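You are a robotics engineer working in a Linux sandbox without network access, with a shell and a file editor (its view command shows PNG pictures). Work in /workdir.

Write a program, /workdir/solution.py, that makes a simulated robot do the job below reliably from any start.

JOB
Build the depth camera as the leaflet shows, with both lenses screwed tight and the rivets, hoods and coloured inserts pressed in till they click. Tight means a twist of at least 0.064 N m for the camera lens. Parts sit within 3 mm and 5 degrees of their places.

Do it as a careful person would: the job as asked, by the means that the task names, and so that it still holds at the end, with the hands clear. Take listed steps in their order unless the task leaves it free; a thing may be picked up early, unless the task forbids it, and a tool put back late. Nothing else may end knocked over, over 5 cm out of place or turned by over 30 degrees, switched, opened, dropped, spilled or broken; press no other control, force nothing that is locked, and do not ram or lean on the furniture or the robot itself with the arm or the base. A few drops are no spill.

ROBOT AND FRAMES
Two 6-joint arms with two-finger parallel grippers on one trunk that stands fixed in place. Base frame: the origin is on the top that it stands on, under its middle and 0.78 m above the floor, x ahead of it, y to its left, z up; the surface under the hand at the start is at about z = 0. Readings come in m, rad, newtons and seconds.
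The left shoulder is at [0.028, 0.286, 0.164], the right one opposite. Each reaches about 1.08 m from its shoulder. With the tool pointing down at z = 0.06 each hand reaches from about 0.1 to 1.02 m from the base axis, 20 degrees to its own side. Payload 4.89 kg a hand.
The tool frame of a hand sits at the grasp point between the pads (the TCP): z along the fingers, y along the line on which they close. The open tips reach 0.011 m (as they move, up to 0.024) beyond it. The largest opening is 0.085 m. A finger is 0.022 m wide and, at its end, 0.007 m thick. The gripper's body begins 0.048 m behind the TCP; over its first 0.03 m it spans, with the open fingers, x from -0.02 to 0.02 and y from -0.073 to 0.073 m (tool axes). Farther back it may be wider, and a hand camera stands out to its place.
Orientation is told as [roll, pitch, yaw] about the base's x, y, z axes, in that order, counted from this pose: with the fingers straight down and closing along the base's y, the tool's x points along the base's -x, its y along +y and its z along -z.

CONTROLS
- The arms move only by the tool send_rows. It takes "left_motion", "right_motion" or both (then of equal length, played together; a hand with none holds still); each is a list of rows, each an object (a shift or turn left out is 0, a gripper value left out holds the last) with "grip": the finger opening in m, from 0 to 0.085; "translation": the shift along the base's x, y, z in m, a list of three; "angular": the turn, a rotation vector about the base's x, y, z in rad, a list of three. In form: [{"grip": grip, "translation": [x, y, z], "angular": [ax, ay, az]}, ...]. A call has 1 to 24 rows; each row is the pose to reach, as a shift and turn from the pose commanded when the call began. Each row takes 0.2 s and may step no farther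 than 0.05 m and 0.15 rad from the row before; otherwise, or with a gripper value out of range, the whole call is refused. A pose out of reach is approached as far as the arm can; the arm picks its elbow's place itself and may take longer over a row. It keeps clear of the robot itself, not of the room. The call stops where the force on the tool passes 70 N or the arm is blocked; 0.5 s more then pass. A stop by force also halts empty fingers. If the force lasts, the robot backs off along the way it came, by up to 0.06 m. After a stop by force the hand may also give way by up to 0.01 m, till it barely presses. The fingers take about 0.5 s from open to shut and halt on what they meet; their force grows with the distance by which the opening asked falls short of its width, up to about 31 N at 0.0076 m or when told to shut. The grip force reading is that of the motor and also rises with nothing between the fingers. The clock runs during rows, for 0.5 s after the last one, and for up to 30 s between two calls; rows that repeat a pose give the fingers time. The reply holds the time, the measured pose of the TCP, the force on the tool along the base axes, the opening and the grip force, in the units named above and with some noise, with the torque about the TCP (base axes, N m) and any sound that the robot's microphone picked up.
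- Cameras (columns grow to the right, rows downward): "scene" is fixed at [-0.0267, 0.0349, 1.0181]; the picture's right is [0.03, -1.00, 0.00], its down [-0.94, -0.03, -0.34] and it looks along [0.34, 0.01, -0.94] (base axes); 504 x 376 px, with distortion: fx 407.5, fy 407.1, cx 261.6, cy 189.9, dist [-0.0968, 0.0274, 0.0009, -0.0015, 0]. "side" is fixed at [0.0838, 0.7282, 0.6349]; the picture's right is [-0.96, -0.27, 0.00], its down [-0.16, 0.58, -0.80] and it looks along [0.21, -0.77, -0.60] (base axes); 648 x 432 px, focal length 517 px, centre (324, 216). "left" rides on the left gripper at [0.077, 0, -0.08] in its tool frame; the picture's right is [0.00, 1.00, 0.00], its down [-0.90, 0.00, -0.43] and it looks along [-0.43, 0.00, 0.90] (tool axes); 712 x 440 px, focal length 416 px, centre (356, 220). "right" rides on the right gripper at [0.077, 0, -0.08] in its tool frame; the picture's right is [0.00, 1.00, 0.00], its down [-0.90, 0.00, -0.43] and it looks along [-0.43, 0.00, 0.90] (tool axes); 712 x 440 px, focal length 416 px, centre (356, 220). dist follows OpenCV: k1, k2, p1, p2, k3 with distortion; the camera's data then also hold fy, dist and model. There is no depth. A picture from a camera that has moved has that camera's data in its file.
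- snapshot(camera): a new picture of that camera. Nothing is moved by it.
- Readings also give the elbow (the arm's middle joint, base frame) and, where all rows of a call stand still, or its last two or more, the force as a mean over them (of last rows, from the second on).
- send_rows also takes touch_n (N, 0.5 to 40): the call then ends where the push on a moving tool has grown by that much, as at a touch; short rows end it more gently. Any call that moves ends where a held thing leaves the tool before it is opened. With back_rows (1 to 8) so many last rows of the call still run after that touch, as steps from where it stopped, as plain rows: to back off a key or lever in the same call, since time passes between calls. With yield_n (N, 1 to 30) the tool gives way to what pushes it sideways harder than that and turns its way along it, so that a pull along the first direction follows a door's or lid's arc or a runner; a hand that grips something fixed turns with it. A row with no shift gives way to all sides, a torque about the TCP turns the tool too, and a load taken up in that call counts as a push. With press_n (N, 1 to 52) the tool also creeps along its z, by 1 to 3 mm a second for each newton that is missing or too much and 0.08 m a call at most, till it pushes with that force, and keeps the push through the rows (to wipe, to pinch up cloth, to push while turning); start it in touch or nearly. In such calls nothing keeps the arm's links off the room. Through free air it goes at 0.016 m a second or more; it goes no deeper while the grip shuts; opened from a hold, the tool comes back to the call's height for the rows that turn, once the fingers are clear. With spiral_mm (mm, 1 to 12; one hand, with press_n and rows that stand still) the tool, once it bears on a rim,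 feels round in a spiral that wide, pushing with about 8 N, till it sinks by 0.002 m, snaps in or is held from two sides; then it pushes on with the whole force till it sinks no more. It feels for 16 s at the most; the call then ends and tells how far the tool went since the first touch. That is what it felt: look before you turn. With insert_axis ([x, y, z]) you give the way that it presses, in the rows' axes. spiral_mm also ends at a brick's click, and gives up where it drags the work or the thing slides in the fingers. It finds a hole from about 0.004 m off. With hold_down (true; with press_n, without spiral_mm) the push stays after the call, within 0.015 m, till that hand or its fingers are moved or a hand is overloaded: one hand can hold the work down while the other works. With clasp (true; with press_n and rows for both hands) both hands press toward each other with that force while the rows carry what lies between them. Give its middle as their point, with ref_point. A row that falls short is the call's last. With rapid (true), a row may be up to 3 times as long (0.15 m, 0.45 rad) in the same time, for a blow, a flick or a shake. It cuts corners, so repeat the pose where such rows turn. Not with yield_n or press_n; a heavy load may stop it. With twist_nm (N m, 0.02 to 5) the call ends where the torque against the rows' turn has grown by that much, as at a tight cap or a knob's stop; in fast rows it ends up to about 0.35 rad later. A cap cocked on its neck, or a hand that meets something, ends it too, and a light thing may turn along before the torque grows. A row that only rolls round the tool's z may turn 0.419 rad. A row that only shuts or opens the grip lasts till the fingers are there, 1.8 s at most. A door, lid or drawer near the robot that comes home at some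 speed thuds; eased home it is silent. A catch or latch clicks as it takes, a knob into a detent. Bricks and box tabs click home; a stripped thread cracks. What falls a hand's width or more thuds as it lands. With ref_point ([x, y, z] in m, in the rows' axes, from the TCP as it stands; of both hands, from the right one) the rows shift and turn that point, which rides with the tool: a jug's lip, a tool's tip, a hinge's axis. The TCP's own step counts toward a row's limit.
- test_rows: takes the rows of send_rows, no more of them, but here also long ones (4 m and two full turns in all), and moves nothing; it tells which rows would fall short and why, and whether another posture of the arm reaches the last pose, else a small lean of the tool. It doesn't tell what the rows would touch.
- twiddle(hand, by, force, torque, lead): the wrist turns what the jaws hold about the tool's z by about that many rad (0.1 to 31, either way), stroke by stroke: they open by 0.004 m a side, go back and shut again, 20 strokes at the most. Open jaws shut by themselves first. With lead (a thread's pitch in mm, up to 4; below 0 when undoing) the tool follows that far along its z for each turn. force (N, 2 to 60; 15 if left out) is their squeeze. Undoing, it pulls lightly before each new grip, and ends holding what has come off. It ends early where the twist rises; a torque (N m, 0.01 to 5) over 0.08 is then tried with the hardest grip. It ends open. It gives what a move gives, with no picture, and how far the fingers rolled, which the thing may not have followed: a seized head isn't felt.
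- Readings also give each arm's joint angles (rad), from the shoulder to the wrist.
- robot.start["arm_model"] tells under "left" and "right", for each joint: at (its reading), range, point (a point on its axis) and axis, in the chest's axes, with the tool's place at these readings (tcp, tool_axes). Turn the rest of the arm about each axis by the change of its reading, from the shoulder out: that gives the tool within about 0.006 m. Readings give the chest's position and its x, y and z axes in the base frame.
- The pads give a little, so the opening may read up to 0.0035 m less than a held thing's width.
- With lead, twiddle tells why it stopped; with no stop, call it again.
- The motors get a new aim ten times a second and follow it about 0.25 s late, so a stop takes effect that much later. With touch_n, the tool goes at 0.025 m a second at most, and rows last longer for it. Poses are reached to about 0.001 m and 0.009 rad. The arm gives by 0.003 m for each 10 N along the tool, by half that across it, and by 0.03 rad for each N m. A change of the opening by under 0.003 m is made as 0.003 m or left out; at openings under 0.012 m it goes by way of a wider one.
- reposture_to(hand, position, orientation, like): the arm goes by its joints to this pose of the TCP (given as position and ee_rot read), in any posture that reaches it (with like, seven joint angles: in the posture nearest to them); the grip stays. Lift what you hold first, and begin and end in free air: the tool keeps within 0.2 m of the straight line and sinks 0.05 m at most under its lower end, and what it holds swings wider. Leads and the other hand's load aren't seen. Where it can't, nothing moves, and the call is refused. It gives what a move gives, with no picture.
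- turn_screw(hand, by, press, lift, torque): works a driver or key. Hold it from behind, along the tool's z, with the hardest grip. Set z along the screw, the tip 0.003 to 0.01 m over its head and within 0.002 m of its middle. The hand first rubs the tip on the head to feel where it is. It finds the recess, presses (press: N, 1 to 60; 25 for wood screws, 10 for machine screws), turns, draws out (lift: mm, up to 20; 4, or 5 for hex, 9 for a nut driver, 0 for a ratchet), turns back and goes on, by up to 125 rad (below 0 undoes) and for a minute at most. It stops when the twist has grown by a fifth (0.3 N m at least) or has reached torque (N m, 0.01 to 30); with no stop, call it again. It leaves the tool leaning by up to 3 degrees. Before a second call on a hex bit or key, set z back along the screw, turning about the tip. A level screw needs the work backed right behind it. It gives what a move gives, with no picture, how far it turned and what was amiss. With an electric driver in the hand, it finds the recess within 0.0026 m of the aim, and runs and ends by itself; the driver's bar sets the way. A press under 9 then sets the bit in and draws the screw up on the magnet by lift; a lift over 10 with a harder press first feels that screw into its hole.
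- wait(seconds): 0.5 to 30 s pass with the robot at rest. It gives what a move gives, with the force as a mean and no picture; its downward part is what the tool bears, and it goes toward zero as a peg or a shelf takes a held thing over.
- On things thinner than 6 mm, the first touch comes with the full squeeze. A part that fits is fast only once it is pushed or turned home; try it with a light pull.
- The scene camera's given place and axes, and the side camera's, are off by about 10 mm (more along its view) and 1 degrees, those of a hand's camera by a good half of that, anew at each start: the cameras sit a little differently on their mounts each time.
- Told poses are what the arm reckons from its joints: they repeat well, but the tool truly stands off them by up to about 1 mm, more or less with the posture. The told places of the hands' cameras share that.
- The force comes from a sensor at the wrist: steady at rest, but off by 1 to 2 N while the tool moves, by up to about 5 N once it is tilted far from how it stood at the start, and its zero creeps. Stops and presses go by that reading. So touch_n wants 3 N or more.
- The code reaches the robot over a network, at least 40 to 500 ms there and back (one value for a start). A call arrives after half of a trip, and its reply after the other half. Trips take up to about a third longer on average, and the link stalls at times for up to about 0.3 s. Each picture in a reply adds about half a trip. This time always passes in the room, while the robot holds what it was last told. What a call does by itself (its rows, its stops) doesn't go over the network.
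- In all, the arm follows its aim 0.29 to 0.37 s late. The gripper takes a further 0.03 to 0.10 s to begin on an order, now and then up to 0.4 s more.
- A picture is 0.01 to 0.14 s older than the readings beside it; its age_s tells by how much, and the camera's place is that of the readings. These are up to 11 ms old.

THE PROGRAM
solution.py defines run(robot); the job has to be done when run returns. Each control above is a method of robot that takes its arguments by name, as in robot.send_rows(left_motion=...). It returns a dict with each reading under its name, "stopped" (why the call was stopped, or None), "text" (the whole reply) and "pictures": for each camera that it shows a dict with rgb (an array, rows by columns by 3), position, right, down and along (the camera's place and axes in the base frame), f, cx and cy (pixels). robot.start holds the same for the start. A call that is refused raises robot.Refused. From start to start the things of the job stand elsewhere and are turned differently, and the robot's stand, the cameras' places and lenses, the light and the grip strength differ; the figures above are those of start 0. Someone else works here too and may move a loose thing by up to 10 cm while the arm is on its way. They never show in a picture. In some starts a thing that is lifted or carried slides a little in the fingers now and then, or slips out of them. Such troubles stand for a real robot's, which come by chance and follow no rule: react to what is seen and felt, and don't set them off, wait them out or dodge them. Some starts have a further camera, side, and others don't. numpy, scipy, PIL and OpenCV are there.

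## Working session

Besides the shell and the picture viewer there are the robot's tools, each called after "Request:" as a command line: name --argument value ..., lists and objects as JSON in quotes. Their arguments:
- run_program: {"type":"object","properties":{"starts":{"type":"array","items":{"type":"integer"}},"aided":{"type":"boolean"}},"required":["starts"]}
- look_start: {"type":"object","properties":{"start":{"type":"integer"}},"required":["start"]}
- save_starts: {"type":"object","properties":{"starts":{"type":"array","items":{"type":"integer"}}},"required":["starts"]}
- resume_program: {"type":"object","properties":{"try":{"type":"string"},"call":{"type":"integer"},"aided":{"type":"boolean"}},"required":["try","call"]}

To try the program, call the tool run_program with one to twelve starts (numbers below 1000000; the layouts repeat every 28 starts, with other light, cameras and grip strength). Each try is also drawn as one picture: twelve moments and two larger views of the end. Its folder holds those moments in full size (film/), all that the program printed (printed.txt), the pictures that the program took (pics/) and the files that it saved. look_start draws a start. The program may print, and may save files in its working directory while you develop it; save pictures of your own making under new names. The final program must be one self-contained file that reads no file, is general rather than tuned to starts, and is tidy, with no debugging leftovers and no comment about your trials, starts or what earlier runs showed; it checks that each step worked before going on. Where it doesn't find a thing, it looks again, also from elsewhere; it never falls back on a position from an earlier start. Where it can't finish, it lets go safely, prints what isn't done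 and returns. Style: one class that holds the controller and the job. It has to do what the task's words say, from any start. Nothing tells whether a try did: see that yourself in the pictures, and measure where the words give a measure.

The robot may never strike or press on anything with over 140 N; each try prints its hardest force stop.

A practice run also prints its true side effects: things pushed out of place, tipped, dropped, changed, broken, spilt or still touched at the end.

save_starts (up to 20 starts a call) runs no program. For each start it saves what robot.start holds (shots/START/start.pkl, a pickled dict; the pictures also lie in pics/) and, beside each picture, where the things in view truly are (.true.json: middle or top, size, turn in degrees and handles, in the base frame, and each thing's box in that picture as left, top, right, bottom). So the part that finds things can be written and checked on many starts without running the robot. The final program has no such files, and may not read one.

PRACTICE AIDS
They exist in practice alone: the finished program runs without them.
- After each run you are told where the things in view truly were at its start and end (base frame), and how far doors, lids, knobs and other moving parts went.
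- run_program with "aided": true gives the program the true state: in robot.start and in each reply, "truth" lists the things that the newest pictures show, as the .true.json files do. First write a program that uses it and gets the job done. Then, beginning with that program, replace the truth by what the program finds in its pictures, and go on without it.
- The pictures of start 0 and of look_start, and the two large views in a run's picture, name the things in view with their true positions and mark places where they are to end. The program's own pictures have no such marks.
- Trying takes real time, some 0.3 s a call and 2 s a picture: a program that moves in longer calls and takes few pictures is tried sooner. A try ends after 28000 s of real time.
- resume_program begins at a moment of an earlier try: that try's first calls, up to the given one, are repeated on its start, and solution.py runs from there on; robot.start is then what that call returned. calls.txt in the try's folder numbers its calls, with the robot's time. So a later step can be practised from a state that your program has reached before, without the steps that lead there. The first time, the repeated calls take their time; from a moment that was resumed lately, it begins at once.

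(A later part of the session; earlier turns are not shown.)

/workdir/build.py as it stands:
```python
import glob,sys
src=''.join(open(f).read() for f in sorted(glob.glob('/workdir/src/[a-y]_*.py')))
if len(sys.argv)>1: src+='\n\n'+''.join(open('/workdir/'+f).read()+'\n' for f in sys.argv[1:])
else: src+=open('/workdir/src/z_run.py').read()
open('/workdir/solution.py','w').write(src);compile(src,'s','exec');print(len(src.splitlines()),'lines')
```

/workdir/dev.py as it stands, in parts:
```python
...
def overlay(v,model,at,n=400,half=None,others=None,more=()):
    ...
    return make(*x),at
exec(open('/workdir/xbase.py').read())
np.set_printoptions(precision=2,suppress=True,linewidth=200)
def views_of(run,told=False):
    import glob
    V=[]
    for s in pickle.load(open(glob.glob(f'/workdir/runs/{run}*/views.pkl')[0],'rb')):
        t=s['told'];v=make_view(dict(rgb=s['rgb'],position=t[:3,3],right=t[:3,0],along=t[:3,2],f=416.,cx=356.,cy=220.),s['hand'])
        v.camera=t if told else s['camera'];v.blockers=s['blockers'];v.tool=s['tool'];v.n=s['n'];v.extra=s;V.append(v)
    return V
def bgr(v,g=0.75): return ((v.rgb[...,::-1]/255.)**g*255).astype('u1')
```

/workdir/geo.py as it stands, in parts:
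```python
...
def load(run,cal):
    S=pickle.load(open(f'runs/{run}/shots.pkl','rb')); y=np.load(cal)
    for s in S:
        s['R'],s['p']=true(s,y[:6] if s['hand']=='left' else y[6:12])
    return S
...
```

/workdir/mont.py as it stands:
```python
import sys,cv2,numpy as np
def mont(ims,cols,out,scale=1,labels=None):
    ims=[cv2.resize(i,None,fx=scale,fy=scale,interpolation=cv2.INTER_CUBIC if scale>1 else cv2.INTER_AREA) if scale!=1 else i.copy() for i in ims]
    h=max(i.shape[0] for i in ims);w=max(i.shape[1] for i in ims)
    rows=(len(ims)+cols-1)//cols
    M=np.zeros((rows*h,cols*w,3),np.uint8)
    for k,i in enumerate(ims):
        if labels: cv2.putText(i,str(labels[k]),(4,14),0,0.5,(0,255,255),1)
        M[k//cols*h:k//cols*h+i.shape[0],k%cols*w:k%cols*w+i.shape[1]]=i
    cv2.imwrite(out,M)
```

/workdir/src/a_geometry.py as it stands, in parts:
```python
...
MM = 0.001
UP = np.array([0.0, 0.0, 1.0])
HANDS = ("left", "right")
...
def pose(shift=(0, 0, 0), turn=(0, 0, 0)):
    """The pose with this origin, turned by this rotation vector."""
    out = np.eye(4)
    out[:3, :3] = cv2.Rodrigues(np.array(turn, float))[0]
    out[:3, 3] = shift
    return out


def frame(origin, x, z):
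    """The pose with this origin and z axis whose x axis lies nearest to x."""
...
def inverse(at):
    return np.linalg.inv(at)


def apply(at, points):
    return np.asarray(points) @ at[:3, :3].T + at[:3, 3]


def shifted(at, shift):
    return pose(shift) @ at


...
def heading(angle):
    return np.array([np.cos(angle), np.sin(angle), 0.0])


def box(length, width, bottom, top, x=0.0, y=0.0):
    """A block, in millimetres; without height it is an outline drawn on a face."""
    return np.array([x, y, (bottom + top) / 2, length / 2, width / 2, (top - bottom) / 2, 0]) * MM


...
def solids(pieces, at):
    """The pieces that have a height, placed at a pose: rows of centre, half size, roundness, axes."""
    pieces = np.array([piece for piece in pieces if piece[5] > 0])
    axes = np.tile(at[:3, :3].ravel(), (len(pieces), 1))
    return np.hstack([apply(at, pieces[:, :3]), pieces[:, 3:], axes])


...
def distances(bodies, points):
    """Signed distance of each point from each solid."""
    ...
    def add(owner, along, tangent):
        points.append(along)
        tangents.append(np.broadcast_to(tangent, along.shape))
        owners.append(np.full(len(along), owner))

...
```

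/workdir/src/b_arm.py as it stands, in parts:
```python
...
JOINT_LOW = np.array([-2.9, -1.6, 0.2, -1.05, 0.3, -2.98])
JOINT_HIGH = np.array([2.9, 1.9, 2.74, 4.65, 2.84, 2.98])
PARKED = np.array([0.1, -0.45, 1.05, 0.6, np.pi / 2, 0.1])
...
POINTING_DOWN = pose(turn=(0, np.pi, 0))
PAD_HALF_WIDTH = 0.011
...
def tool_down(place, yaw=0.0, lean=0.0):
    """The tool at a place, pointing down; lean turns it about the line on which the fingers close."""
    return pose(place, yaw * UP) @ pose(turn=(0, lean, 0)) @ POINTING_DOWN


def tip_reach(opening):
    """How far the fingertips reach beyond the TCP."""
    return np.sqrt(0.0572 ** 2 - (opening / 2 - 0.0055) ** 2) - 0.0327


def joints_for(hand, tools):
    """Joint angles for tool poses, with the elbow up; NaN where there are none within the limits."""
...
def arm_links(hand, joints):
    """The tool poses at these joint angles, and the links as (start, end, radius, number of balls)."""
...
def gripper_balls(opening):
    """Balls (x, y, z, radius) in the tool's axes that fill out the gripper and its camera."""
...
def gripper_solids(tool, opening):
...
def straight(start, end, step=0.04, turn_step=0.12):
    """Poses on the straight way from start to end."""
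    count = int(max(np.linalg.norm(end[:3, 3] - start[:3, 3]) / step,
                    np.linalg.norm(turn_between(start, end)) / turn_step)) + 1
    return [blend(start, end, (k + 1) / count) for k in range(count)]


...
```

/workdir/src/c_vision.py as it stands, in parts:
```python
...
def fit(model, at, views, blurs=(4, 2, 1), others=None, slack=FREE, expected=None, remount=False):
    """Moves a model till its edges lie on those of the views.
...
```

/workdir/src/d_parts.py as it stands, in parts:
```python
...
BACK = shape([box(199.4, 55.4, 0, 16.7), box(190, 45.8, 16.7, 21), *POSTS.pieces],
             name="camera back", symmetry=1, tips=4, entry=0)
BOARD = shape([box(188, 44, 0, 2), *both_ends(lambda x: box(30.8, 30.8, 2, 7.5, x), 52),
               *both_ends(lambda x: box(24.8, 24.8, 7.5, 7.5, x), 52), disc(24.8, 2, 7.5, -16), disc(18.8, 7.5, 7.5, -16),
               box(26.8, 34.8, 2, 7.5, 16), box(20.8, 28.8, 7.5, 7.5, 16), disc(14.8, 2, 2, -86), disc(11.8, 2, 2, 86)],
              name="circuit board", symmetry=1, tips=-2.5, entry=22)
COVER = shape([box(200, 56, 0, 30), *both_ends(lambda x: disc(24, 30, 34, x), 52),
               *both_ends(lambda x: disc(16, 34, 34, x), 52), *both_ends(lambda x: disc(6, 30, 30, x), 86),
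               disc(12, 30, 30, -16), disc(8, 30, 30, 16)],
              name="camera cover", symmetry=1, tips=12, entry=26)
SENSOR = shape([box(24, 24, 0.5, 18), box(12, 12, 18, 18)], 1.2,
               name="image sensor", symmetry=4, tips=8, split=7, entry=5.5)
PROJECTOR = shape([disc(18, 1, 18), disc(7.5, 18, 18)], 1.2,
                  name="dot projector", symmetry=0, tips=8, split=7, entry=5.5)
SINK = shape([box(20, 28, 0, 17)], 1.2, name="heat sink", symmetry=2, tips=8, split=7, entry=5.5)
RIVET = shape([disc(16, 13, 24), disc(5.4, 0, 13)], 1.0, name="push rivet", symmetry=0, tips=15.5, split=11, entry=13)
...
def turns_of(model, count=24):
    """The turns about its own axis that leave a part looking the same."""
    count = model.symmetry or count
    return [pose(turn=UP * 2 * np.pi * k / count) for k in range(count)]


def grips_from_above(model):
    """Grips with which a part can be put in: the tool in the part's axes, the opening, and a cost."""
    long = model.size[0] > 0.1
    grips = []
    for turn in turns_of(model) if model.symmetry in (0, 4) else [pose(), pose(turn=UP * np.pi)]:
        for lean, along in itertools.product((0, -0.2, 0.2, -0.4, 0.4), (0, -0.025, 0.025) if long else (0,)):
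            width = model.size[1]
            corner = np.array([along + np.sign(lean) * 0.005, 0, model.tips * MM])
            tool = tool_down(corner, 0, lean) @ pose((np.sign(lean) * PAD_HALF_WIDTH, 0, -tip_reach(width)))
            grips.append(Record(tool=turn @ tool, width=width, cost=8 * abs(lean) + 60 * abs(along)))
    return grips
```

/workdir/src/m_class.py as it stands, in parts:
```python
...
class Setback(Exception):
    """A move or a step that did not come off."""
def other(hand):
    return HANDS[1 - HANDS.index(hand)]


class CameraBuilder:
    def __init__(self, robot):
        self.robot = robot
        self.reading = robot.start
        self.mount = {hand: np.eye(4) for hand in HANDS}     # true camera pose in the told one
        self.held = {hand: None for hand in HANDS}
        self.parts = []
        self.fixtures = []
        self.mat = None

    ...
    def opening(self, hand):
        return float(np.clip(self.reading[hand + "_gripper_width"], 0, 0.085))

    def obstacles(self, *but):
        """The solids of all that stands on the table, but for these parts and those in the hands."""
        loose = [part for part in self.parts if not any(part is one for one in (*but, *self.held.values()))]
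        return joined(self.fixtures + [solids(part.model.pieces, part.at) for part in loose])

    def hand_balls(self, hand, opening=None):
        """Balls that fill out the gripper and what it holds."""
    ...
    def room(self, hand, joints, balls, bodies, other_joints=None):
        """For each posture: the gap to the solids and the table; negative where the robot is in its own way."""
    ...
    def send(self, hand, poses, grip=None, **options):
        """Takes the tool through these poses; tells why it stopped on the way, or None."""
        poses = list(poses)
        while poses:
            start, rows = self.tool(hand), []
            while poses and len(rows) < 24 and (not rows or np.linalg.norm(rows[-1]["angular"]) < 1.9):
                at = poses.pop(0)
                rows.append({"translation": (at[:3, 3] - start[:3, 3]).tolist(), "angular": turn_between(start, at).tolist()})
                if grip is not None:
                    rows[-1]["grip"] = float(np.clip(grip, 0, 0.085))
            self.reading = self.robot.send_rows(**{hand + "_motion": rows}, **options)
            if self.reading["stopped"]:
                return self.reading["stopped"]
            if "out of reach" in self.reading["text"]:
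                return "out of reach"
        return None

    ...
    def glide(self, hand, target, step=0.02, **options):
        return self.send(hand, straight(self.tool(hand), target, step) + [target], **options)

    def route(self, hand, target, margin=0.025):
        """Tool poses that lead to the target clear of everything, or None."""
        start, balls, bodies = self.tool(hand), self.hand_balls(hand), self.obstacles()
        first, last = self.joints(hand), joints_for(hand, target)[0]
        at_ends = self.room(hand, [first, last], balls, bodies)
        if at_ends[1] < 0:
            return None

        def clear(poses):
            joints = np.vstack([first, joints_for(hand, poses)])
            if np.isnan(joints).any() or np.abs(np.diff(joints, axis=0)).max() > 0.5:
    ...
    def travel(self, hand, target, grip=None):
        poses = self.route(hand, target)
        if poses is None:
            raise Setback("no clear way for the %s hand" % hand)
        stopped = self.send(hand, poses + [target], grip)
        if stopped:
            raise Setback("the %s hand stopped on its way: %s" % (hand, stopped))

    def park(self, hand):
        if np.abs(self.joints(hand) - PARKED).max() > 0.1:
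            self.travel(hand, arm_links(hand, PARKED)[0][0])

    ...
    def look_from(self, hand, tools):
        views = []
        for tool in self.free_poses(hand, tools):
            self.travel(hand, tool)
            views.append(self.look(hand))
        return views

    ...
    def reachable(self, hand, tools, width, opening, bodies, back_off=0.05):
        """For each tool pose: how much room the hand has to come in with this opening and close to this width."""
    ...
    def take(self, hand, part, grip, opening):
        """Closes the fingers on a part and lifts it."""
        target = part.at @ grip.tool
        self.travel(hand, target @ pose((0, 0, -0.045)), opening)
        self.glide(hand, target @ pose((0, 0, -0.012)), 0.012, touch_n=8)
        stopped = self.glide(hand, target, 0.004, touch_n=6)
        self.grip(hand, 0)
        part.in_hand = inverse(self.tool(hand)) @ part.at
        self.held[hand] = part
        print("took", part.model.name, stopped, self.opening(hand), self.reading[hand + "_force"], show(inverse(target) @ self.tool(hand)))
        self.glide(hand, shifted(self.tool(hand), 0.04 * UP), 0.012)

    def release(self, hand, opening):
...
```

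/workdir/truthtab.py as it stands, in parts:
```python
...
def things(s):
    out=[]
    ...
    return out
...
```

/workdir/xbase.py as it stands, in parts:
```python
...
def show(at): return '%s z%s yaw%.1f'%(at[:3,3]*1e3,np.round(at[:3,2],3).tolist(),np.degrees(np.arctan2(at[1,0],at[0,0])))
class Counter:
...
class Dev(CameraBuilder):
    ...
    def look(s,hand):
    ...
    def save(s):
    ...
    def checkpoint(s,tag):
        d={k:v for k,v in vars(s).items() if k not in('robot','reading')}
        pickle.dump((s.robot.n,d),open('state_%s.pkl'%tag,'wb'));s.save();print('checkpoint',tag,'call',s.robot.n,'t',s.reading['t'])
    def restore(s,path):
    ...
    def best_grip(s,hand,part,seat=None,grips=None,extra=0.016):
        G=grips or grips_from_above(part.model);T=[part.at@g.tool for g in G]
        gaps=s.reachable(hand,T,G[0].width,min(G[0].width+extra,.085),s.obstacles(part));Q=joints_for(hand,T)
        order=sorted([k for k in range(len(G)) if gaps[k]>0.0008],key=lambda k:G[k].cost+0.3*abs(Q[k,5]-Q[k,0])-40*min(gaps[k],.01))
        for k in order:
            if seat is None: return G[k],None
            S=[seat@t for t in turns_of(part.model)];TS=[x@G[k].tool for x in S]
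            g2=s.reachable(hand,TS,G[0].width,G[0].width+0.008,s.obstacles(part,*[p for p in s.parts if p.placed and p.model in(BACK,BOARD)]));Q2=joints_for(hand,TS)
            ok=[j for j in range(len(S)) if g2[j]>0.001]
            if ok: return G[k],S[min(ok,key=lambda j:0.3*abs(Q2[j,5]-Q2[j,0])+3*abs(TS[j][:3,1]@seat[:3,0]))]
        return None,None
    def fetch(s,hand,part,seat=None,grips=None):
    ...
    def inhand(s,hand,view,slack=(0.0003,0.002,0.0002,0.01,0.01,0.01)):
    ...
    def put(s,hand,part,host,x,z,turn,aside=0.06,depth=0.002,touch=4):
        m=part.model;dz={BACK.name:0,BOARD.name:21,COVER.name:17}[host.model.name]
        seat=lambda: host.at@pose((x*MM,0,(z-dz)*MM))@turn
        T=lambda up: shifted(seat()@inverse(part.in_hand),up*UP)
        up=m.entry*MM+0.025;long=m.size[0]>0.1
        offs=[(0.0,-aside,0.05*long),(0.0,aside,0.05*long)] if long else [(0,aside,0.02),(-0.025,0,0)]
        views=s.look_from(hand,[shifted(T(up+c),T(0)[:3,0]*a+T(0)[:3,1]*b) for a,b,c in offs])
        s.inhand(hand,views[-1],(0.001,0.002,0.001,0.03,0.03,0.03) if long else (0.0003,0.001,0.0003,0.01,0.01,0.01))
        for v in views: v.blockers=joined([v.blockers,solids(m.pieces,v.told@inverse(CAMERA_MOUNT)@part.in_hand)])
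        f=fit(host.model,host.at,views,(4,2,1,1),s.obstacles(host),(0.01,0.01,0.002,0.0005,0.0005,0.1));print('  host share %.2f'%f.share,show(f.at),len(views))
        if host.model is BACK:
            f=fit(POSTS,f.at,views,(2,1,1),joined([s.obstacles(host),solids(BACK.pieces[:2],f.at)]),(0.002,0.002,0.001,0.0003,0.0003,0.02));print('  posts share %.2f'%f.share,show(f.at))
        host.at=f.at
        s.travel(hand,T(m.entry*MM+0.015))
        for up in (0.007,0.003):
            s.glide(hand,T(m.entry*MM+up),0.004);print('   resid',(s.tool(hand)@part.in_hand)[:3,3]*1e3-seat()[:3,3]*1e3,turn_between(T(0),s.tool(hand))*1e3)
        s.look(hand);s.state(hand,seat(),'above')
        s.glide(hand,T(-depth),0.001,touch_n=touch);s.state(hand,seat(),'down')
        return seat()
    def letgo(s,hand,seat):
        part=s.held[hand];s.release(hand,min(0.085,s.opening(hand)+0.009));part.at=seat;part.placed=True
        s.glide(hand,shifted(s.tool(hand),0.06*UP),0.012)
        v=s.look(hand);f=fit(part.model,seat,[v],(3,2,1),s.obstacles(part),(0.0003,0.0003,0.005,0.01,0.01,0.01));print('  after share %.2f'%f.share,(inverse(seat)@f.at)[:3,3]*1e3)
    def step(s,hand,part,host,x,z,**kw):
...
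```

```bash
cd /workdir && cat >> src/d_parts.py <<'E'


def grips_from_below(model):
    """Grips on the lower end of a part that leave its upper end free for the other hand."""
    grips = []
    for turn in turns_of(model) if model.symmetry == 0 else turns_of(SENSOR):
        across = 1 if abs(turn[0, 0]) > 0.5 else 0
        width = max(2 * piece[3 + across] for piece in model.pieces if piece[2] - piece[5] < model.split * MM)
        for slant in (0, 0.25, 0.5, np.pi / 2 - 0.6, np.pi / 2 - 0.3, np.pi / 2):
            for side in (-1, 1) if slant else (1,):
                radial = -0.35 * model.size[:2].min() * np.cos(2 * slant) if slant else -PAD_HALF_WIDTH
                tool = pose((side * radial, 0, model.split * MM), (0, side * slant, 0))
                tool = tool @ pose((side * PAD_HALF_WIDTH, 0, -tip_reach(width)))
                grips.append(Record(tool=turn @ tool, width=width, cost=6 * min(slant, np.pi / 2 - slant)))
    return grips
E
python - <<'E'
p='/workdir/src/d_parts.py';s=open(p).read()
s=s.replace('''def grips_from_above(model):
    """Grips with which a part can be put in: the tool in the part's axes, the opening, and a cost."""''','''def grips_from_above(model, tips=None):
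    """Grips with which a part can be put in: the tool in the part's axes, the width held, and a cost."""''').replace("0, model.tips * MM])","0, (tips or model.tips) * MM])")
open(p,'w').write(s)
p='/workdir/src/m_class.py';s=open(p).read()
s=s.replace('''        self.held = {hand''','''        self.aim = {hand: self.tool(hand) for hand in HANDS}    # the pose last commanded
        self.held = {hand''')
s=s.replace("start, rows = self.tool(hand), []","start, rows = self.aim[hand], []")
s=s.replace('''            if self.reading["stopped"]:
                return self.reading["stopped"]
            if "out of reach" in self.reading["text"]:
                return "out of reach"
''','''            stopped = self.reading["stopped"] or ("out of reach" if "out of reach" in self.reading["text"] else None)
            self.aim[hand] = self.tool(hand) if stopped else at
            if stopped:
                return stopped
''')
s=s.replace('''        return self.send(hand, straight(self.tool(hand), target, step) + [target], **options)
''','''        return self.send(hand, straight(self.aim[hand], target, step) + [target], **options)

    def nudge(self, hand, shift, step=0.02, **options):
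        return self.glide(hand, shifted(self.aim[hand], shift), step, **options)

    def settle(self, hand, target, tip, tolerance=0.00025):
        """Brings a point that rides with the tool to the line that it has at the target, along the tool's z.

        The arm leaves out steps of under half a millimetre, so it steps aside and comes back.
        """
        for attempt in range(10):
            error = apply(target, tip) - apply(self.tool(hand), tip)
            error -= (error @ target[:3, 2]) * target[:3, 2]
            if np.linalg.norm(error) < tolerance * (1 + attempt / 10):
                return
            aim = shifted(self.aim[hand], error / 2)
            aside = shifted(aim, 0.002 * np.sign(error) * (np.abs(error) > tolerance / 2))
            self.send(hand, [aside, aside, aim])
''')
s=s.replace("start, balls, bodies = self.tool(hand), self.hand_balls(hand)","start, balls, bodies = self.aim[hand], self.hand_balls(hand)")
s+='''
    def meeting(self, giver, part, in_hand, width):
        """Poses of both tools at which the other hand can take a part from the giver, and its grip."""
        taker, random = other(giver), np.random.default_rng(0)
        grips = [grip for grip in grips_from_above(part.model, part.model.split + 1.5) if grip.cost == 0]
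        fingers = gripper_solids(inverse(in_hand), width)
        balls = gripper_balls(grips[0].width + 0.014)
        grips = [grip for grip in grips if (distances(fingers, apply(grip.tool, balls[:, :3])).min(1) > balls[:, 3] - MM).all()]
        count = 6000
        places = np.tile(np.eye(4), (count, 1, 1))
        places[:, :3, :3] = Rotation.random(count, random_state=random).as_matrix()
        places[:, :3, 3] = self.mat[:3, 3] * [1, 0.5, 0] + random.uniform([-0.02, -0.15, 0.12], [0.12, 0.15, 0.24], (count, 3))
        picks = random.integers(len(grips), size=count)
        tools = places @ inverse(in_hand), places @ np.array([grip.tool for grip in grips])[picks]
        joints = joints_for(giver, tools[0]), joints_for(taker, tools[1])
        costs = sum(0.4 * np.abs(one[:, 5]) + np.square(one[:, 4] - np.pi / 2) + 2 * np.square(1 + tool[:, 2, 2])
                    for one, tool in zip(joints, tools))
        costs += 8 * places[:, 2, 3] + 2 * np.abs((tools[0][:, :3, 1] * tools[1][:, :3, 1]).sum(1))
        bodies = self.obstacles(part)
        for k in np.argsort(costs)[:150]:
            way = joints_for(taker, [tools[1][k] @ pose((0, 0, -back)) for back in (0, 0.04, 0.08)])
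            out = joints_for(giver, [tools[0][k] @ pose((0, 0, -back)) for back in (0, 0.05)])
            if (self.room(taker, way, balls, bodies, joints[0][k]).min() > 0.025
                    and self.room(giver, out, gripper_balls(width + 0.02), bodies, joints[1][k]).min() > 0.025):
                return tools[0][k], tools[1][k], grips[picks[k]]
        raise Setback("no place to hand over the " + part.model.name)

    def hand_over(self, giver):
        part, taker = self.held[giver], other(giver)
        offer, _, grip = self.meeting(giver, part, part.in_hand, self.opening(giver))
        self.travel(giver, offer)
        part.at = self.tool(giver) @ part.in_hand
        self.grip(taker, grip.width + 0.024)
        target = part.at @ grip.tool
        views = self.look_from(taker, [target @ pose(shift) for shift in ((0, -0.04, -0.07), (0, 0.04, -0.07), (-0.01, 0, -0.035))])
        found = fit(part.model, part.at, views, (6, 4, 2, 1, 1), slack=(0.003, 0.003, 0.003, 0.08, 0.08, 0.03))
        print("  offered", len(views), found.share, show(inverse(part.at) @ found.at))
        part.at = found.at
        target = part.at @ grip.tool
        self.glide(taker, target @ pose((0, 0, -0.015)), 0.008, grip=grip.width + 0.012)
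        self.settle(taker, target, np.array([0, 0, 0.02]), 0.0004)
        print(self.glide(taker, self.aim[taker] @ pose((0, 0, np.linalg.norm(target[:3, 3] - self.tool(taker)[:3, 3]))), 0.003, touch_n=5))
        in_hand = inverse(self.tool(taker)) @ part.at
        self.grip(taker, 0)
        print("  both", self.opening(taker), self.reading[taker + "_force"], self.reading[giver + "_force"], show(inverse(target) @ self.tool(taker)))
        self.release(giver, self.opening(giver) + 0.016)
        part.in_hand, self.held[taker] = in_hand, part
        self.glide(giver, self.aim[giver] @ pose((0, 0, -0.05)), 0.012)
        return taker, grip
'''
s=s.replace("self.glide(hand, shifted(self.tool(hand), 0.04 * UP), 0.012)","self.nudge(hand, 0.04 * UP, 0.012)")
open(p,'w').write(s)
p='/workdir/xbase.py';s=open(p).read()
s=s.replace("if k not in('robot','reading')","if k not in('robot','reading','shots')")
s=s.replace('''        for up in (0.007,0.003):
            s.glide(hand,T(m.entry*MM+up),0.004);print(''','''        for up in (0.003,):
            s.glide(hand,T(m.entry*MM+up),0.004);n=s.robot.n;s.settle(hand,T(0),part.in_hand[:3,3]);print(s.robot.n-n,''')
s=s.replace("s.glide(hand,T(-depth),0.001,touch_n=touch);","s.nudge(hand,-(m.entry*MM+0.003+depth)*UP,0.0015,touch_n=touch);")
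s=s.replace("s.glide(hand,shifted(s.tool(hand),0.06*UP),0.012)","s.nudge(hand,0.06*UP,0.012)")
s=s.replace("gaps=s.reachable(hand,T,G[0].width,min(G[0].width+extra,.085),s.obstacles(part))","gaps=s.reachable(hand,T,G[0].width,min(G[0].width+extra,.085),s.obstacles(part))")
s+='''    def flipstep(s,hand,part,host,x,z,**kw):
        s.park(other(hand));dz={BACK.name:0,BOARD.name:21,COVER.name:17}[host.model.name]
        s.fetch(hand,part,None,grips_from_below(part.model))
        taker,g=s.hand_over(hand);s.park(hand)
        s.inhand(taker,s.look(taker),(0.0005,0.001,0.0003,0.03,0.03,0.03))
        seat=host.at@pose((x*MM,0,(z-dz)*MM));S=[seat@t for t in turns_of(part.model)];TS=[a@inverse(part.in_hand) for a in S]
        g2=s.reachable(taker,TS,g.width,g.width+0.008,s.obstacles(part,*[p for p in s.parts if p.placed and p.model in(BACK,BOARD)]));Q2=joints_for(taker,TS)
        st=S[min([j for j in range(len(S)) if g2[j]>0.001],key=lambda j:0.3*abs(Q2[j,5]-Q2[j,0])+3*abs(TS[j][:3,1]@seat[:3,0]))]
        return taker,s.put(taker,part,host,x,z,inverse(seat)@st,**kw)
'''
open(p,'w').write(s)
E
cat > x5.py <<'E'
def run(robot):
    b=Dev(Counter(robot));b.restore('009_start0/state_sink.pkl')
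    try:
        back=b.part('camera back');board=b.part('circuit board');cover=b.part('camera cover')
        h,seat=b.flipstep('right',b.part('dot projector'),board,-16,23);b.letgo(h,seat)
        b.checkpoint('proj')
        seat=b.step('right',cover,back,0,17);b.letgo('right',seat)
        b.checkpoint('cover')
    finally: b.save()
E
python build.py xbase.py x5.py; tail -2 runs/009_start0/calls.txt
```

```text
951 lines
159 249.9 s send_rows
160 249.9 s snapshot
```

Request:
resume_program --try "009_start0" --call 160

```text
start 0: the program crashed; ended at 329 s after 42 calls; force stops 0; side effects: none; picture: runs/012_start0/film.png
truly, at the start (base frame, m): camera back middle [0.244, 0.001, 0.026], turned -20.0 degrees; circuit board middle [0.432, 0.102, 0.018], turned -90.0 degrees; image sensor middle [0.439, 0.32, 0.013], turned 7.0 degrees; image sensor middle [0.344, 0.134, 0.015], turned -56.0 degrees; dot projector middle [0.192, 0.173, 0.009], turned -90.0 degrees; heat sink middle [0.232, 0.227, 0.015], turned 136.0 degrees; camera cover middle [0.476, -0.187, 0.023], turned 88.0 degrees; push rivet middle [0.423, -0.229, 0.019], turned -28.0 degrees; camera lens middle [0.287, -0.183, 0.021], turned -105.0 degrees; lens hood middle [0.22, 0.316, 0.021], turned -153.0 degrees; push rivet middle [0.373, -0.236, 0.019], turned -25.0 degrees; camera lens middle [0.464, -0.345, 0.021], turned 53.0 degrees; lens hood middle [0.216, -0.31, 0.023], turned -29.0 degrees; projector window middle [0.326, 0.233, 0.014], turned 38.0 degrees; status lens middle [0.199, -0.183, 0.006], turned 121.0 degrees; letter r middle [0.641, -0.304, 0.072], turned -101.0 degrees
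truly, at the end (base frame, m): camera back middle [0.336, -0.029, 0.027], turned -90.0 degrees; circuit board middle [0.336, -0.03, 0.031], turned -90.0 degrees; image sensor middle [0.336, -0.082, 0.039], turned 89.0 degrees; image sensor middle [0.336, 0.022, 0.039], turned 0.0 degrees; dot projector middle [0.336, -0.014, 0.039], turned 100.0 degrees; heat sink middle [0.336, -0.045, 0.041], turned -89.0 degrees; camera cover middle [0.476, -0.187, 0.023], turned 88.0 degrees; push rivet middle [0.423, -0.229, 0.019], turned -28.0 degrees; camera lens middle [0.287, -0.183, 0.021], turned -105.0 degrees; lens hood middle [0.22, 0.316, 0.021], turned -154.0 degrees; push rivet middle [0.373, -0.236, 0.019], turned -25.0 degrees; camera lens middle [0.464, -0.345, 0.021], turned 53.0 degrees; lens hood middle [0.216, -0.31, 0.023], turned -29.0 degrees; projector window middle [0.326, 0.233, 0.014], turned 38.0 degrees; status lens middle [0.199, -0.183, 0.006], turned 121.0 degrees
dot projector 2 share 0.56 [182.14 171.78  10.68] z[0.979, 0.041, -0.2] yaw1.1
took dot projector None 0.0175 [0.5, -0.3, 0.5] [-0.69  0.29  0.07] z[-0.001, 0.002, 1.0] yaw-0.1
  offered 3 0.5899723708484337 [-2.41 -0.05 -0.32] z[0.195, -0.003, 0.981] yaw0.0
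None
  both 0.0175 [0.1, 0.5, 5.2] [2.6, -2.2, -6.5] [-0.21 -0.35 -1.24] z[-0.002, 0.002, 1.0] yaw0.1
  in hand share 0.60 shift [0.2  0.19 0.15] turn [19.23 10.99 -0.13] mid [ 0.39  0.76 24.89]
  in hand share 0.61 shift [-1.12 -0.95  0.05] turn [-4.91  0.29  0.08] mid [-0.73 -0.19 24.95]
  host share 0.78 [336.03 -29.48  27.94] z[0.0, -0.0, 1.0] yaw-90.4 1
0    resid [ 0.29 -0.21  8.93] [ 4.5   2.64 -5.69]
   above [ 0.28 -0.21  8.93] F [-0.1 -0.2  0.3] M [ 3. -3.  2.]  
   down [ 0.48 -0.01  4.03] F [ 0.6 -0.3  1. ] M [3. 4. 2.] stopped in row 6 (left hand): the force on the tool changed by as much 
  after share 0.63 [ 0.26 -0.06 -1.99]
checkpoint proj call 201 t 324.6
Traceback (most recent call last):
  File "solution.py", line 948, in run
    seat=b.step('right',cover,back,0,17);b.letgo('right',seat)
  File "solution.py", line 930, in step
    seat=host.at@pose((x*MM,0,(z-dz)*MM));g,st=s.fetch(hand,part,seat)
                                               ~~~~~~~^^^^^^^^^^^^^^^^
  File "solution.py", line 892, in fetch
    g,_=s.best_grip(hand,part,seat,grips);op=min(g.width+0.016,.085)
                                                 ^^^^^^^
AttributeError: 'NoneType' object has no attribute 'width'
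```

```bash
cd /workdir && cat > t.py <<'E'
from dev import *
V=views_of('012');print(len(V),[v.hand[0] for v in V])
ims=[bgr(v) for v in V]
at=frame(np.array([.18214,.17178,.01068]),UP,np.array([0.979, 0.041, -0.2]))
mont(ims[:9],3,'view/a.png',0.72)
mont([overlay(v,PROJECTOR,at,400,50) for v in V[:2]],2,'view/b.png')
E
python t.py
```

```text
9 ['r', 'r', 'l', 'l', 'l', 'l', 'l', 'l', 'l']
```

View /workdir/view/a.png

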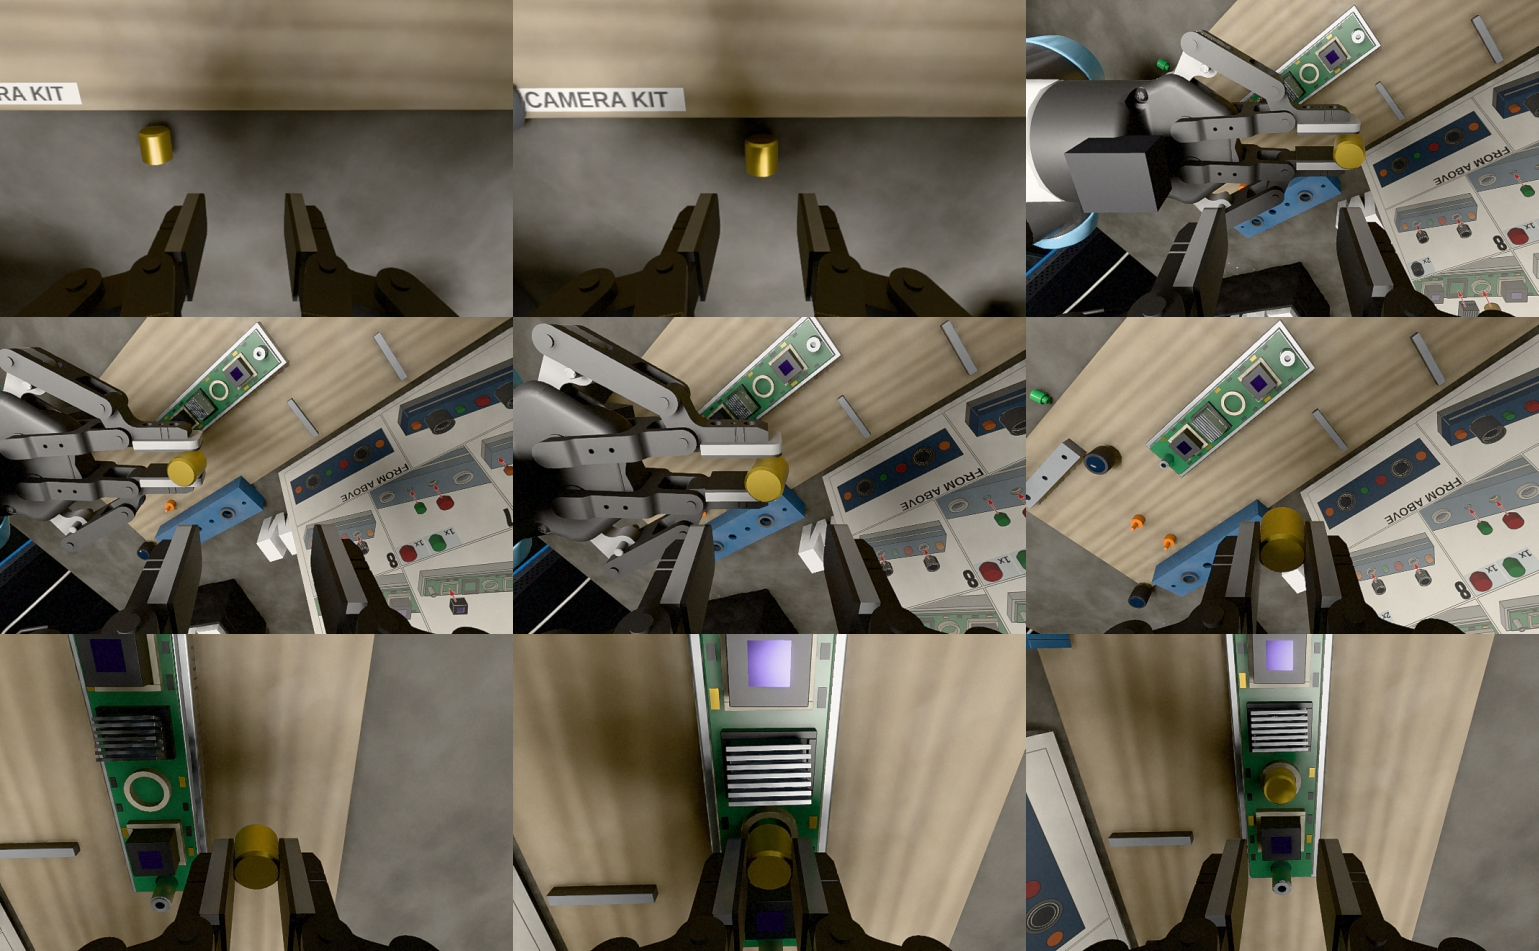

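View /workdir/view/b.png

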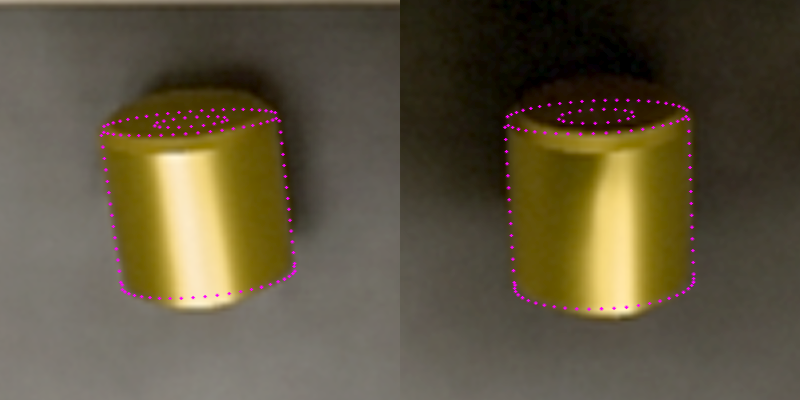

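```bash
cd /workdir && python - <<'E'
from truthtab import *
import collections
D=collections.defaultdict(set);Z=collections.defaultdict(list)
for s in range(28):
    for t in things(s):
        D[t['name']].add(tuple(t['size']))
        if t['tilt'] in(0,180,90): Z[t['name']].append((t['tilt'],t['centre'][2],*t['foot_top_z']))
for n in D: print(n,D[n],collections.Counter(Z[n]).most_common(4))
E
cat > t.py <<'E'
from dev import *
V=views_of('009');print(len(V),[v.hand[0] for v in V])
W=views_of('012')
at=pose((.336,-.0455,.030),(0,0,-np.pi/2))
a0=frame(np.array([.22966,.2296,.00535]),heading(np.radians(135.5)),np.array([0.188, -0.169, 0.967]))
mont([overlay(v,SINK,a0,380) for v in V[-7:-4]]+[overlay(V[-3],SINK,V[-3].tool@pose((.0012,0,.0237))@POINTING_DOWN@pose(-SINK.middle),380)]+[overlay(v,SINK,at,380) for v in W[-4:]],4,'view/a.png')
E
python t.py
```

```text
camera back {(0.2, 0.056, 0.043)} [((0, 0.027, 0.006, 0.049), 11)]
circuit board {(0.188, 0.044, 0.008)} [((0, 0.018, 0.014, 0.022), 28)]
image sensor {(0.024, 0.024, 0.018)} [((0, 0.015, 0.006, 0.024), 48), ((0, 0.009, 0.0, 0.018), 1)]
dot projector {(0.018, 0.018, 0.018)} [((0, 0.015, 0.006, 0.024), 23), ((90, 0.009, -0.002, 0.019), 2), ((90, 0.009, -0.004, 0.021), 2), ((0, 0.009, 0.0, 0.018), 1)]
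heat sink {(0.02, 0.028, 0.017)} [((0, 0.015, 0.006, 0.023), 22)]
camera cover {(0.2, 0.056, 0.034)} [((0, 0.023, 0.006, 0.04), 25)]
push rivet {(0.016, 0.016, 0.025)} [((180, 0.019, 0.006, 0.031), 39), ((180, 0.013, 0.0, 0.025), 1)]
camera lens {(0.028, 0.028, 0.03)} [((0, 0.021, 0.006, 0.036), 46), ((0, 0.015, 0.0, 0.03), 3), ((90, 0.014, -0.006, 0.034), 3), ((90, 0.014, -0.005, 0.033), 3)]
lens hood {(0.036, 0.034, 0.034)} [((0, 0.023, 0.006, 0.04), 45)]
projector window {(0.018, 0.018, 0.016)} [((0, 0.014, 0.006, 0.022), 23), ((0, 0.008, 0.0, 0.016), 1)]
status lens {(0.013, 0.013, 0.016)} [((180, 0.008, 0.0, 0.016), 1)]
letter r {(0.057, 0.04, 0.06)} [((0, 0.072, 0.042, 0.102), 8)]
camera leaflet {(0.42, 0.193, 0.265)} [((0, 0.133, 0.0, 0.265), 16)]
capital letter s {(0.053, 0.04, 0.06)} [((0, 0.072, 0.042, 0.102), 1)]
letter m {(0.063, 0.04, 0.06)} [((0, 0.03, 0.0, 0.06), 2)]
letter a {(0.064, 0.04, 0.06)} [((0, 0.072, 0.042, 0.102), 1)]
letter w {(0.076, 0.04, 0.06)} [((0, 0.072, 0.042, 0.102), 1)]
27 ['r', 'r', 'r', 'r', 'r', 'r', 'r', 'l', 'l', 'l', 'l', 'l', 'l', 'l', 'l', 'l', 'l', 'l', 'l', 'l', 'l', 'l', 'l', 'l', 'l', 'l', 'l']
```

View /workdir/view/a.png

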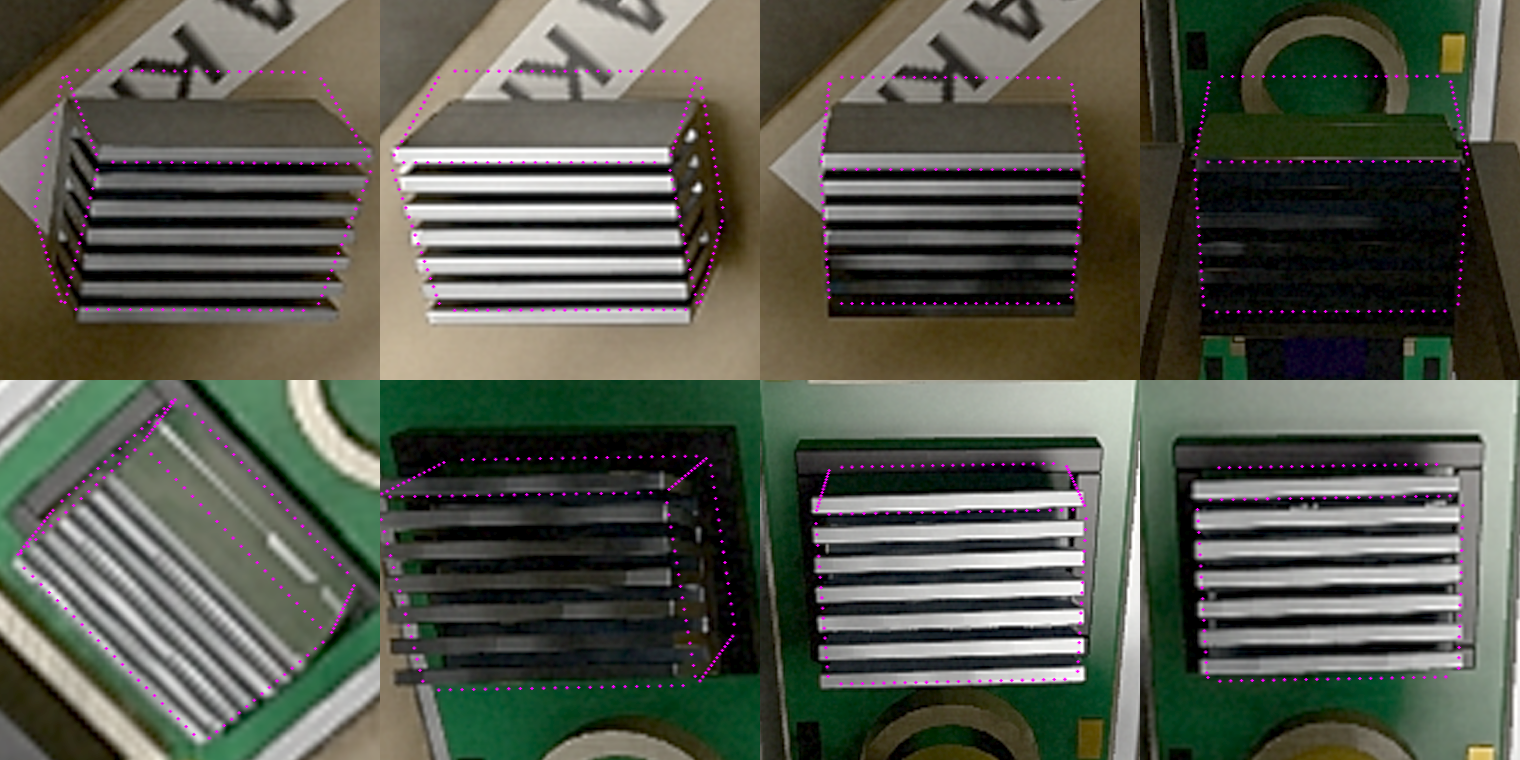

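```bash
cd /workdir && cat >> xbase.py <<'E'
    def press(s,hand,top,yaw,force=50,tag=''):
        T=tool_down(top+UP*tip_reach(0),yaw);s.travel(hand,shifted(T,0.02*UP),0.0);s.nudge(hand,-0.014*UP)
        z=lambda:(s.tool(hand)[2,3]-T[2,3])*1e3
        s.nudge(hand,-0.012*UP,0.001,touch_n=3);out=['touch %.1f'%z()]
        for k in range(16):
            s.nudge(hand,-0.0012*UP);f=s.reading[hand+'_force'][2];tx=s.reading['text'].split('chest axes')[1].split('\n',1)
            out.append('%.1f:%.0fN%s'%(z(),f,tx[1] if len(tx)>1 else ''))
            if f>force: break
        print(' press',tag,' '.join(out),[k for k in s.reading if 'left' not in k and 'right' not in k and k not in('stopped','text','t','pictures','chest position','chest axes')])
        s.glide(hand,shifted(T,0.05*UP))
E
cat > x5.py <<'E'
def run(robot):
    b=Dev(Counter(robot));b.restore('012_start0/state_proj.pkl')
    try:
        back=b.part('camera back');board=b.part('circuit board');cover=b.part('camera cover')
        b.press('left',apply(b.part('heat sink').at,[0,0,0.017]),np.pi/2,10,'sink')
        b.fixtures[3]=solids([box(300,600,0,110,740,-320)],pose())
        cover.at=pose([0.476,-0.187,0.023],(0,0,np.radians(88)))@pose(turn=(np.radians(11),0,0))@pose((0,0,-0.017))
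        seat=b.step('right',cover,back,0,17);b.letgo('right',seat)
        b.checkpoint('cover')
        h,seat=b.flipstep('right',b.part('push rivet',0),cover,-86,34);b.letgo(h,seat)
        b.press(h,apply(seat,[0,0,0.025]),np.pi/2,tag='rivet')
        b.checkpoint('rivet')
    finally: b.save()
E
python build.py xbase.py x5.py
```

```text
965 lines
```

Request:
resume_program --try "012_start0" --call 201

```text
start 0: the program crashed; ended at 402 s after 49 calls; force stops 0; side effects: camera rivet is still touched; picture: runs/013_start0/film.png
truly, at the start (base frame, m): camera back middle [0.244, 0.001, 0.026], turned -20.0 degrees; circuit board middle [0.432, 0.102, 0.018], turned -90.0 degrees; image sensor middle [0.439, 0.32, 0.013], turned 7.0 degrees; image sensor middle [0.344, 0.134, 0.015], turned -56.0 degrees; dot projector middle [0.192, 0.173, 0.009], turned -90.0 degrees; heat sink middle [0.232, 0.227, 0.015], turned 136.0 degrees; camera cover middle [0.476, -0.187, 0.023], turned 88.0 degrees; push rivet middle [0.423, -0.229, 0.019], turned -28.0 degrees; camera lens middle [0.287, -0.183, 0.021], turned -105.0 degrees; lens hood middle [0.22, 0.316, 0.021], turned -153.0 degrees; push rivet middle [0.373, -0.236, 0.019], turned -25.0 degrees; camera lens middle [0.464, -0.345, 0.021], turned 53.0 degrees; lens hood middle [0.216, -0.31, 0.023], turned -29.0 degrees; projector window middle [0.326, 0.233, 0.014], turned 38.0 degrees; status lens middle [0.199, -0.183, 0.006], turned 121.0 degrees; letter r middle [0.641, -0.304, 0.072], turned -101.0 degrees
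truly, at the end (base frame, m): camera back middle [0.336, -0.029, 0.027], turned -90.0 degrees; circuit board middle [0.336, -0.03, 0.031], turned -90.0 degrees; image sensor middle [0.336, -0.082, 0.039], turned 89.0 degrees; image sensor middle [0.336, 0.022, 0.039], turned 0.0 degrees; dot projector middle [0.336, -0.014, 0.039], turned 100.0 degrees; heat sink middle [0.336, -0.046, 0.041], turned -90.0 degrees; camera cover middle [0.336, -0.029, 0.044], turned -90.0 degrees; camera lens middle [0.287, -0.183, 0.021], turned -105.0 degrees; lens hood middle [0.22, 0.316, 0.021], turned -154.0 degrees; push rivet middle [0.373, -0.237, 0.058], turned -25.0 degrees; camera lens middle [0.464, -0.345, 0.021], turned 53.0 degrees; lens hood middle [0.216, -0.31, 0.023], turned -29.0 degrees; projector window middle [0.326, 0.233, 0.014], turned 38.0 degrees; status lens middle [0.199, -0.183, 0.006], turned 121.0 degrees; camera kit board middle [0.342, -0.018, 0.01], turned -90.0 degrees; letter m middle [0.561, -0.088, 0.03], turned -98.0 degrees
 press sink touch 4.8 4.7:3N 4.7:6N 4.7:8N 4.7:13N []
camera cover 3 share 0.77 [ 472.93 -188.22    5.88] z[0.183, 0.004, 0.983] yaw88.4
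took camera cover None 0.0561 [0.2, -0.1, 0.7] [-0.41 -0.62 -0.08] z[0.0, 0.003, 1.0] yaw-0.2
  in hand share 0.70 shift [-1.4  -0.61  1.06] turn [-1.13 -0.93 -2.45] mid [-0.99 -0.03 16.04]
  host share 0.95 [335.36 -29.76   5.  ] z[0.0, 0.0, 1.0] yaw-90.1 2
  posts share 0.79 [335.43 -29.69   5.77] z[0.0, 0.0, 1.0] yaw-90.1
4    resid [-0.12  0.04 28.59] [ 1.18 -2.95  3.3 ]
   above [-0.03 -0.13 28.59] F [ 0.2 -0.2 -1.3] M [4. 4. 0.]  
   down [-0.07  0.38  2.8 ] F [ 0.3 -0.9  0.6] M [7. 4. 1.] stopped in row 21 (right hand): the force on the tool changed by as mu 
  after share 0.89 [0.15 0.47 3.16]
checkpoint cover call 238 t 384.8
push rivet 3 share 0.75 [ 371.94 -236.72   30.61] z[0.041, 0.001, -0.999] yaw0.0
took push rivet None 0.0053 [0.4, -0.5, 0.0] [ 0.3  -0.07  0.12] z[0.003, -0.001, 1.0] yaw0.3
Traceback (most recent call last):
  File "solution.py", line 961, in run
    h,seat=b.flipstep('right',b.part('push rivet',0),cover,-86,34);b.letgo(h,seat)
           ~~~~~~~~~~^^^^^^^^^^^^^^^^^^^^^^^^^^^^^^^^^^^^^^^^^^^^^
  File "solution.py", line 935, in flipstep
    taker,g=s.hand_over(hand);s.park(hand)
            ~~~~~~~~~~~^^^^^^
  File "solution.py", line 823, in hand_over
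    offer, _, grip = self.meeting(giver, part, part.in_hand, self.opening(giver))
                     ~~~~~~~~~~~~^^^^^^^^^^^^^^^^^^^^^^^^^^^^^^^^^^^^^^^^^^^^^^^^
  File "solution.py", line 819, in meeting
    raise Setback("no place to hand over the " + part.model.name)
<run_path>.Setback: no place to hand over the push rivet
```

```bash
cd /workdir && cat >> dev.py <<'E'
class Fake:
    class Refused(Exception): pass
    def __init__(s,start=0):
        s.start=dict(pickle.load(open(f'/workdir/shots/{start}/start.pkl','rb')));s.n=0
def offline(state=None,start=0):
    b=Dev(Fake(start))
    if state: b.restore(state)
    return b
def put_arm(b,h,q,op=0.085):
    T=arm_links(h,q)[0][0];b.aim[h]=T
    b.reading[h+'_position']=T[:3,3];b.reading[h+'_ee_rot']=Rotation.from_matrix((T@POINTING_DOWN.T)[:3,:3]).as_euler('xyz');b.reading[h+'_joint angles']=np.insert(q,2,0);b.reading[h+'_gripper_width']=op
E
cat > t.py <<'E'
from dev import *
b=offline('013_start0/state_cover.pkl')
for h in HANDS: put_arm(b,h,PARKED)
part=b.part('push rivet');g=grips_from_below(RIVET)[0];in_hand=inverse(g.tool)
grips = [grip for grip in grips_from_above(part.model, part.model.split + 1.5) if grip.cost == 0]
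fingers = gripper_solids(inverse(in_hand), g.width)
balls = gripper_balls(grips[0].width + 0.014)
print([round((distances(fingers, apply(grip.tool, balls[:, :3])).min(1) - balls[:, 3]).min()*1e3,1) for grip in grips][:7])
for P in ([0.3,0,0.15],[0.4,0,0.2],[0.5,0,0.2],[0.3,0,0.3]):
  for yaw in (0,0.4,0.8):
    A=pose(P,(0,0,yaw))@pose(turn=(np.pi/2,0,0))@tool_down([0,0,0],0);B=pose(P,(0,0,yaw))@pose(turn=(-np.pi/2,0,0))@tool_down([0,0,0],0)
    JOINT_LOW[4]=0;JOINT_HIGH[4]=3.2
    print(P,yaw,joints_for('right',A),joints_for('left',B))
V=views_of('013')
at=pose((.336,-.0455,.030),(0,0,-np.pi/2))
mont([bgr(v) for v in V[3:7]],2,'view/a.png')
E
python t.py
```

```text
[np.float64(5.8), np.float64(4.4), np.float64(2.6), np.float64(3.3), np.float64(2.6), np.float64(3.3), np.float64(4.6)]
[0.3, 0, 0.15] 0 [[nan nan nan nan nan nan]] [[nan nan nan nan nan nan]]
[0.3, 0, 0.15] 0.4 [[ 0.18  0.32  2.19  0.94  0.22 -1.57]] [[nan nan nan nan nan nan]]
[0.3, 0, 0.15] 0.8 [[ 0.27  0.49  1.91  0.83  0.53 -1.57]] [[nan nan nan nan nan nan]]
[0.4, 0, 0.2] 0 [[0.13 0.72 2.22 4.51 0.13 1.57]] [[0.13 0.72 2.22 4.51 0.13 1.57]]
[0.4, 0, 0.2] 0.4 [[ 0.14  0.39  1.9   0.72  0.26 -1.57]] [[nan nan nan nan nan nan]]
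[0.4, 0, 0.2] 0.8 [[ 0.22  0.58  1.59  0.6   0.58 -1.57]] [[nan nan nan nan nan nan]]
[0.5, 0, 0.2] 0 [[0.1  0.8  1.95 4.31 0.1  1.57]] [[0.1  0.8  1.95 4.31 0.1  1.57]]
[0.5, 0, 0.2] 0.4 [[ 0.12  0.57  1.6   0.6   0.28 -1.57]] [[0.17 0.73 2.18 4.48 0.57 1.57]]
[0.5, 0, 0.2] 0.8 [[ 0.19  0.77  1.25  0.45  0.61 -1.57]] [[0.38 0.71 2.27 4.55 1.18 1.57]]
[0.3, 0, 0.3] 0 [[0.17 0.32 2.47 4.36 0.17 1.57]] [[0.17 0.32 2.47 4.36 0.17 1.57]]
[0.3, 0, 0.3] 0.4 [[ 0.18  0.05  2.02  0.5   0.22 -1.57]] [[0.36 0.24 2.63 4.44 0.76 1.57]]
[0.3, 0, 0.3] 0.8 [[ 0.27  0.27  1.76  0.46  0.53 -1.57]] [[0.77 0.26 2.59 4.42 1.57 1.57]]
```

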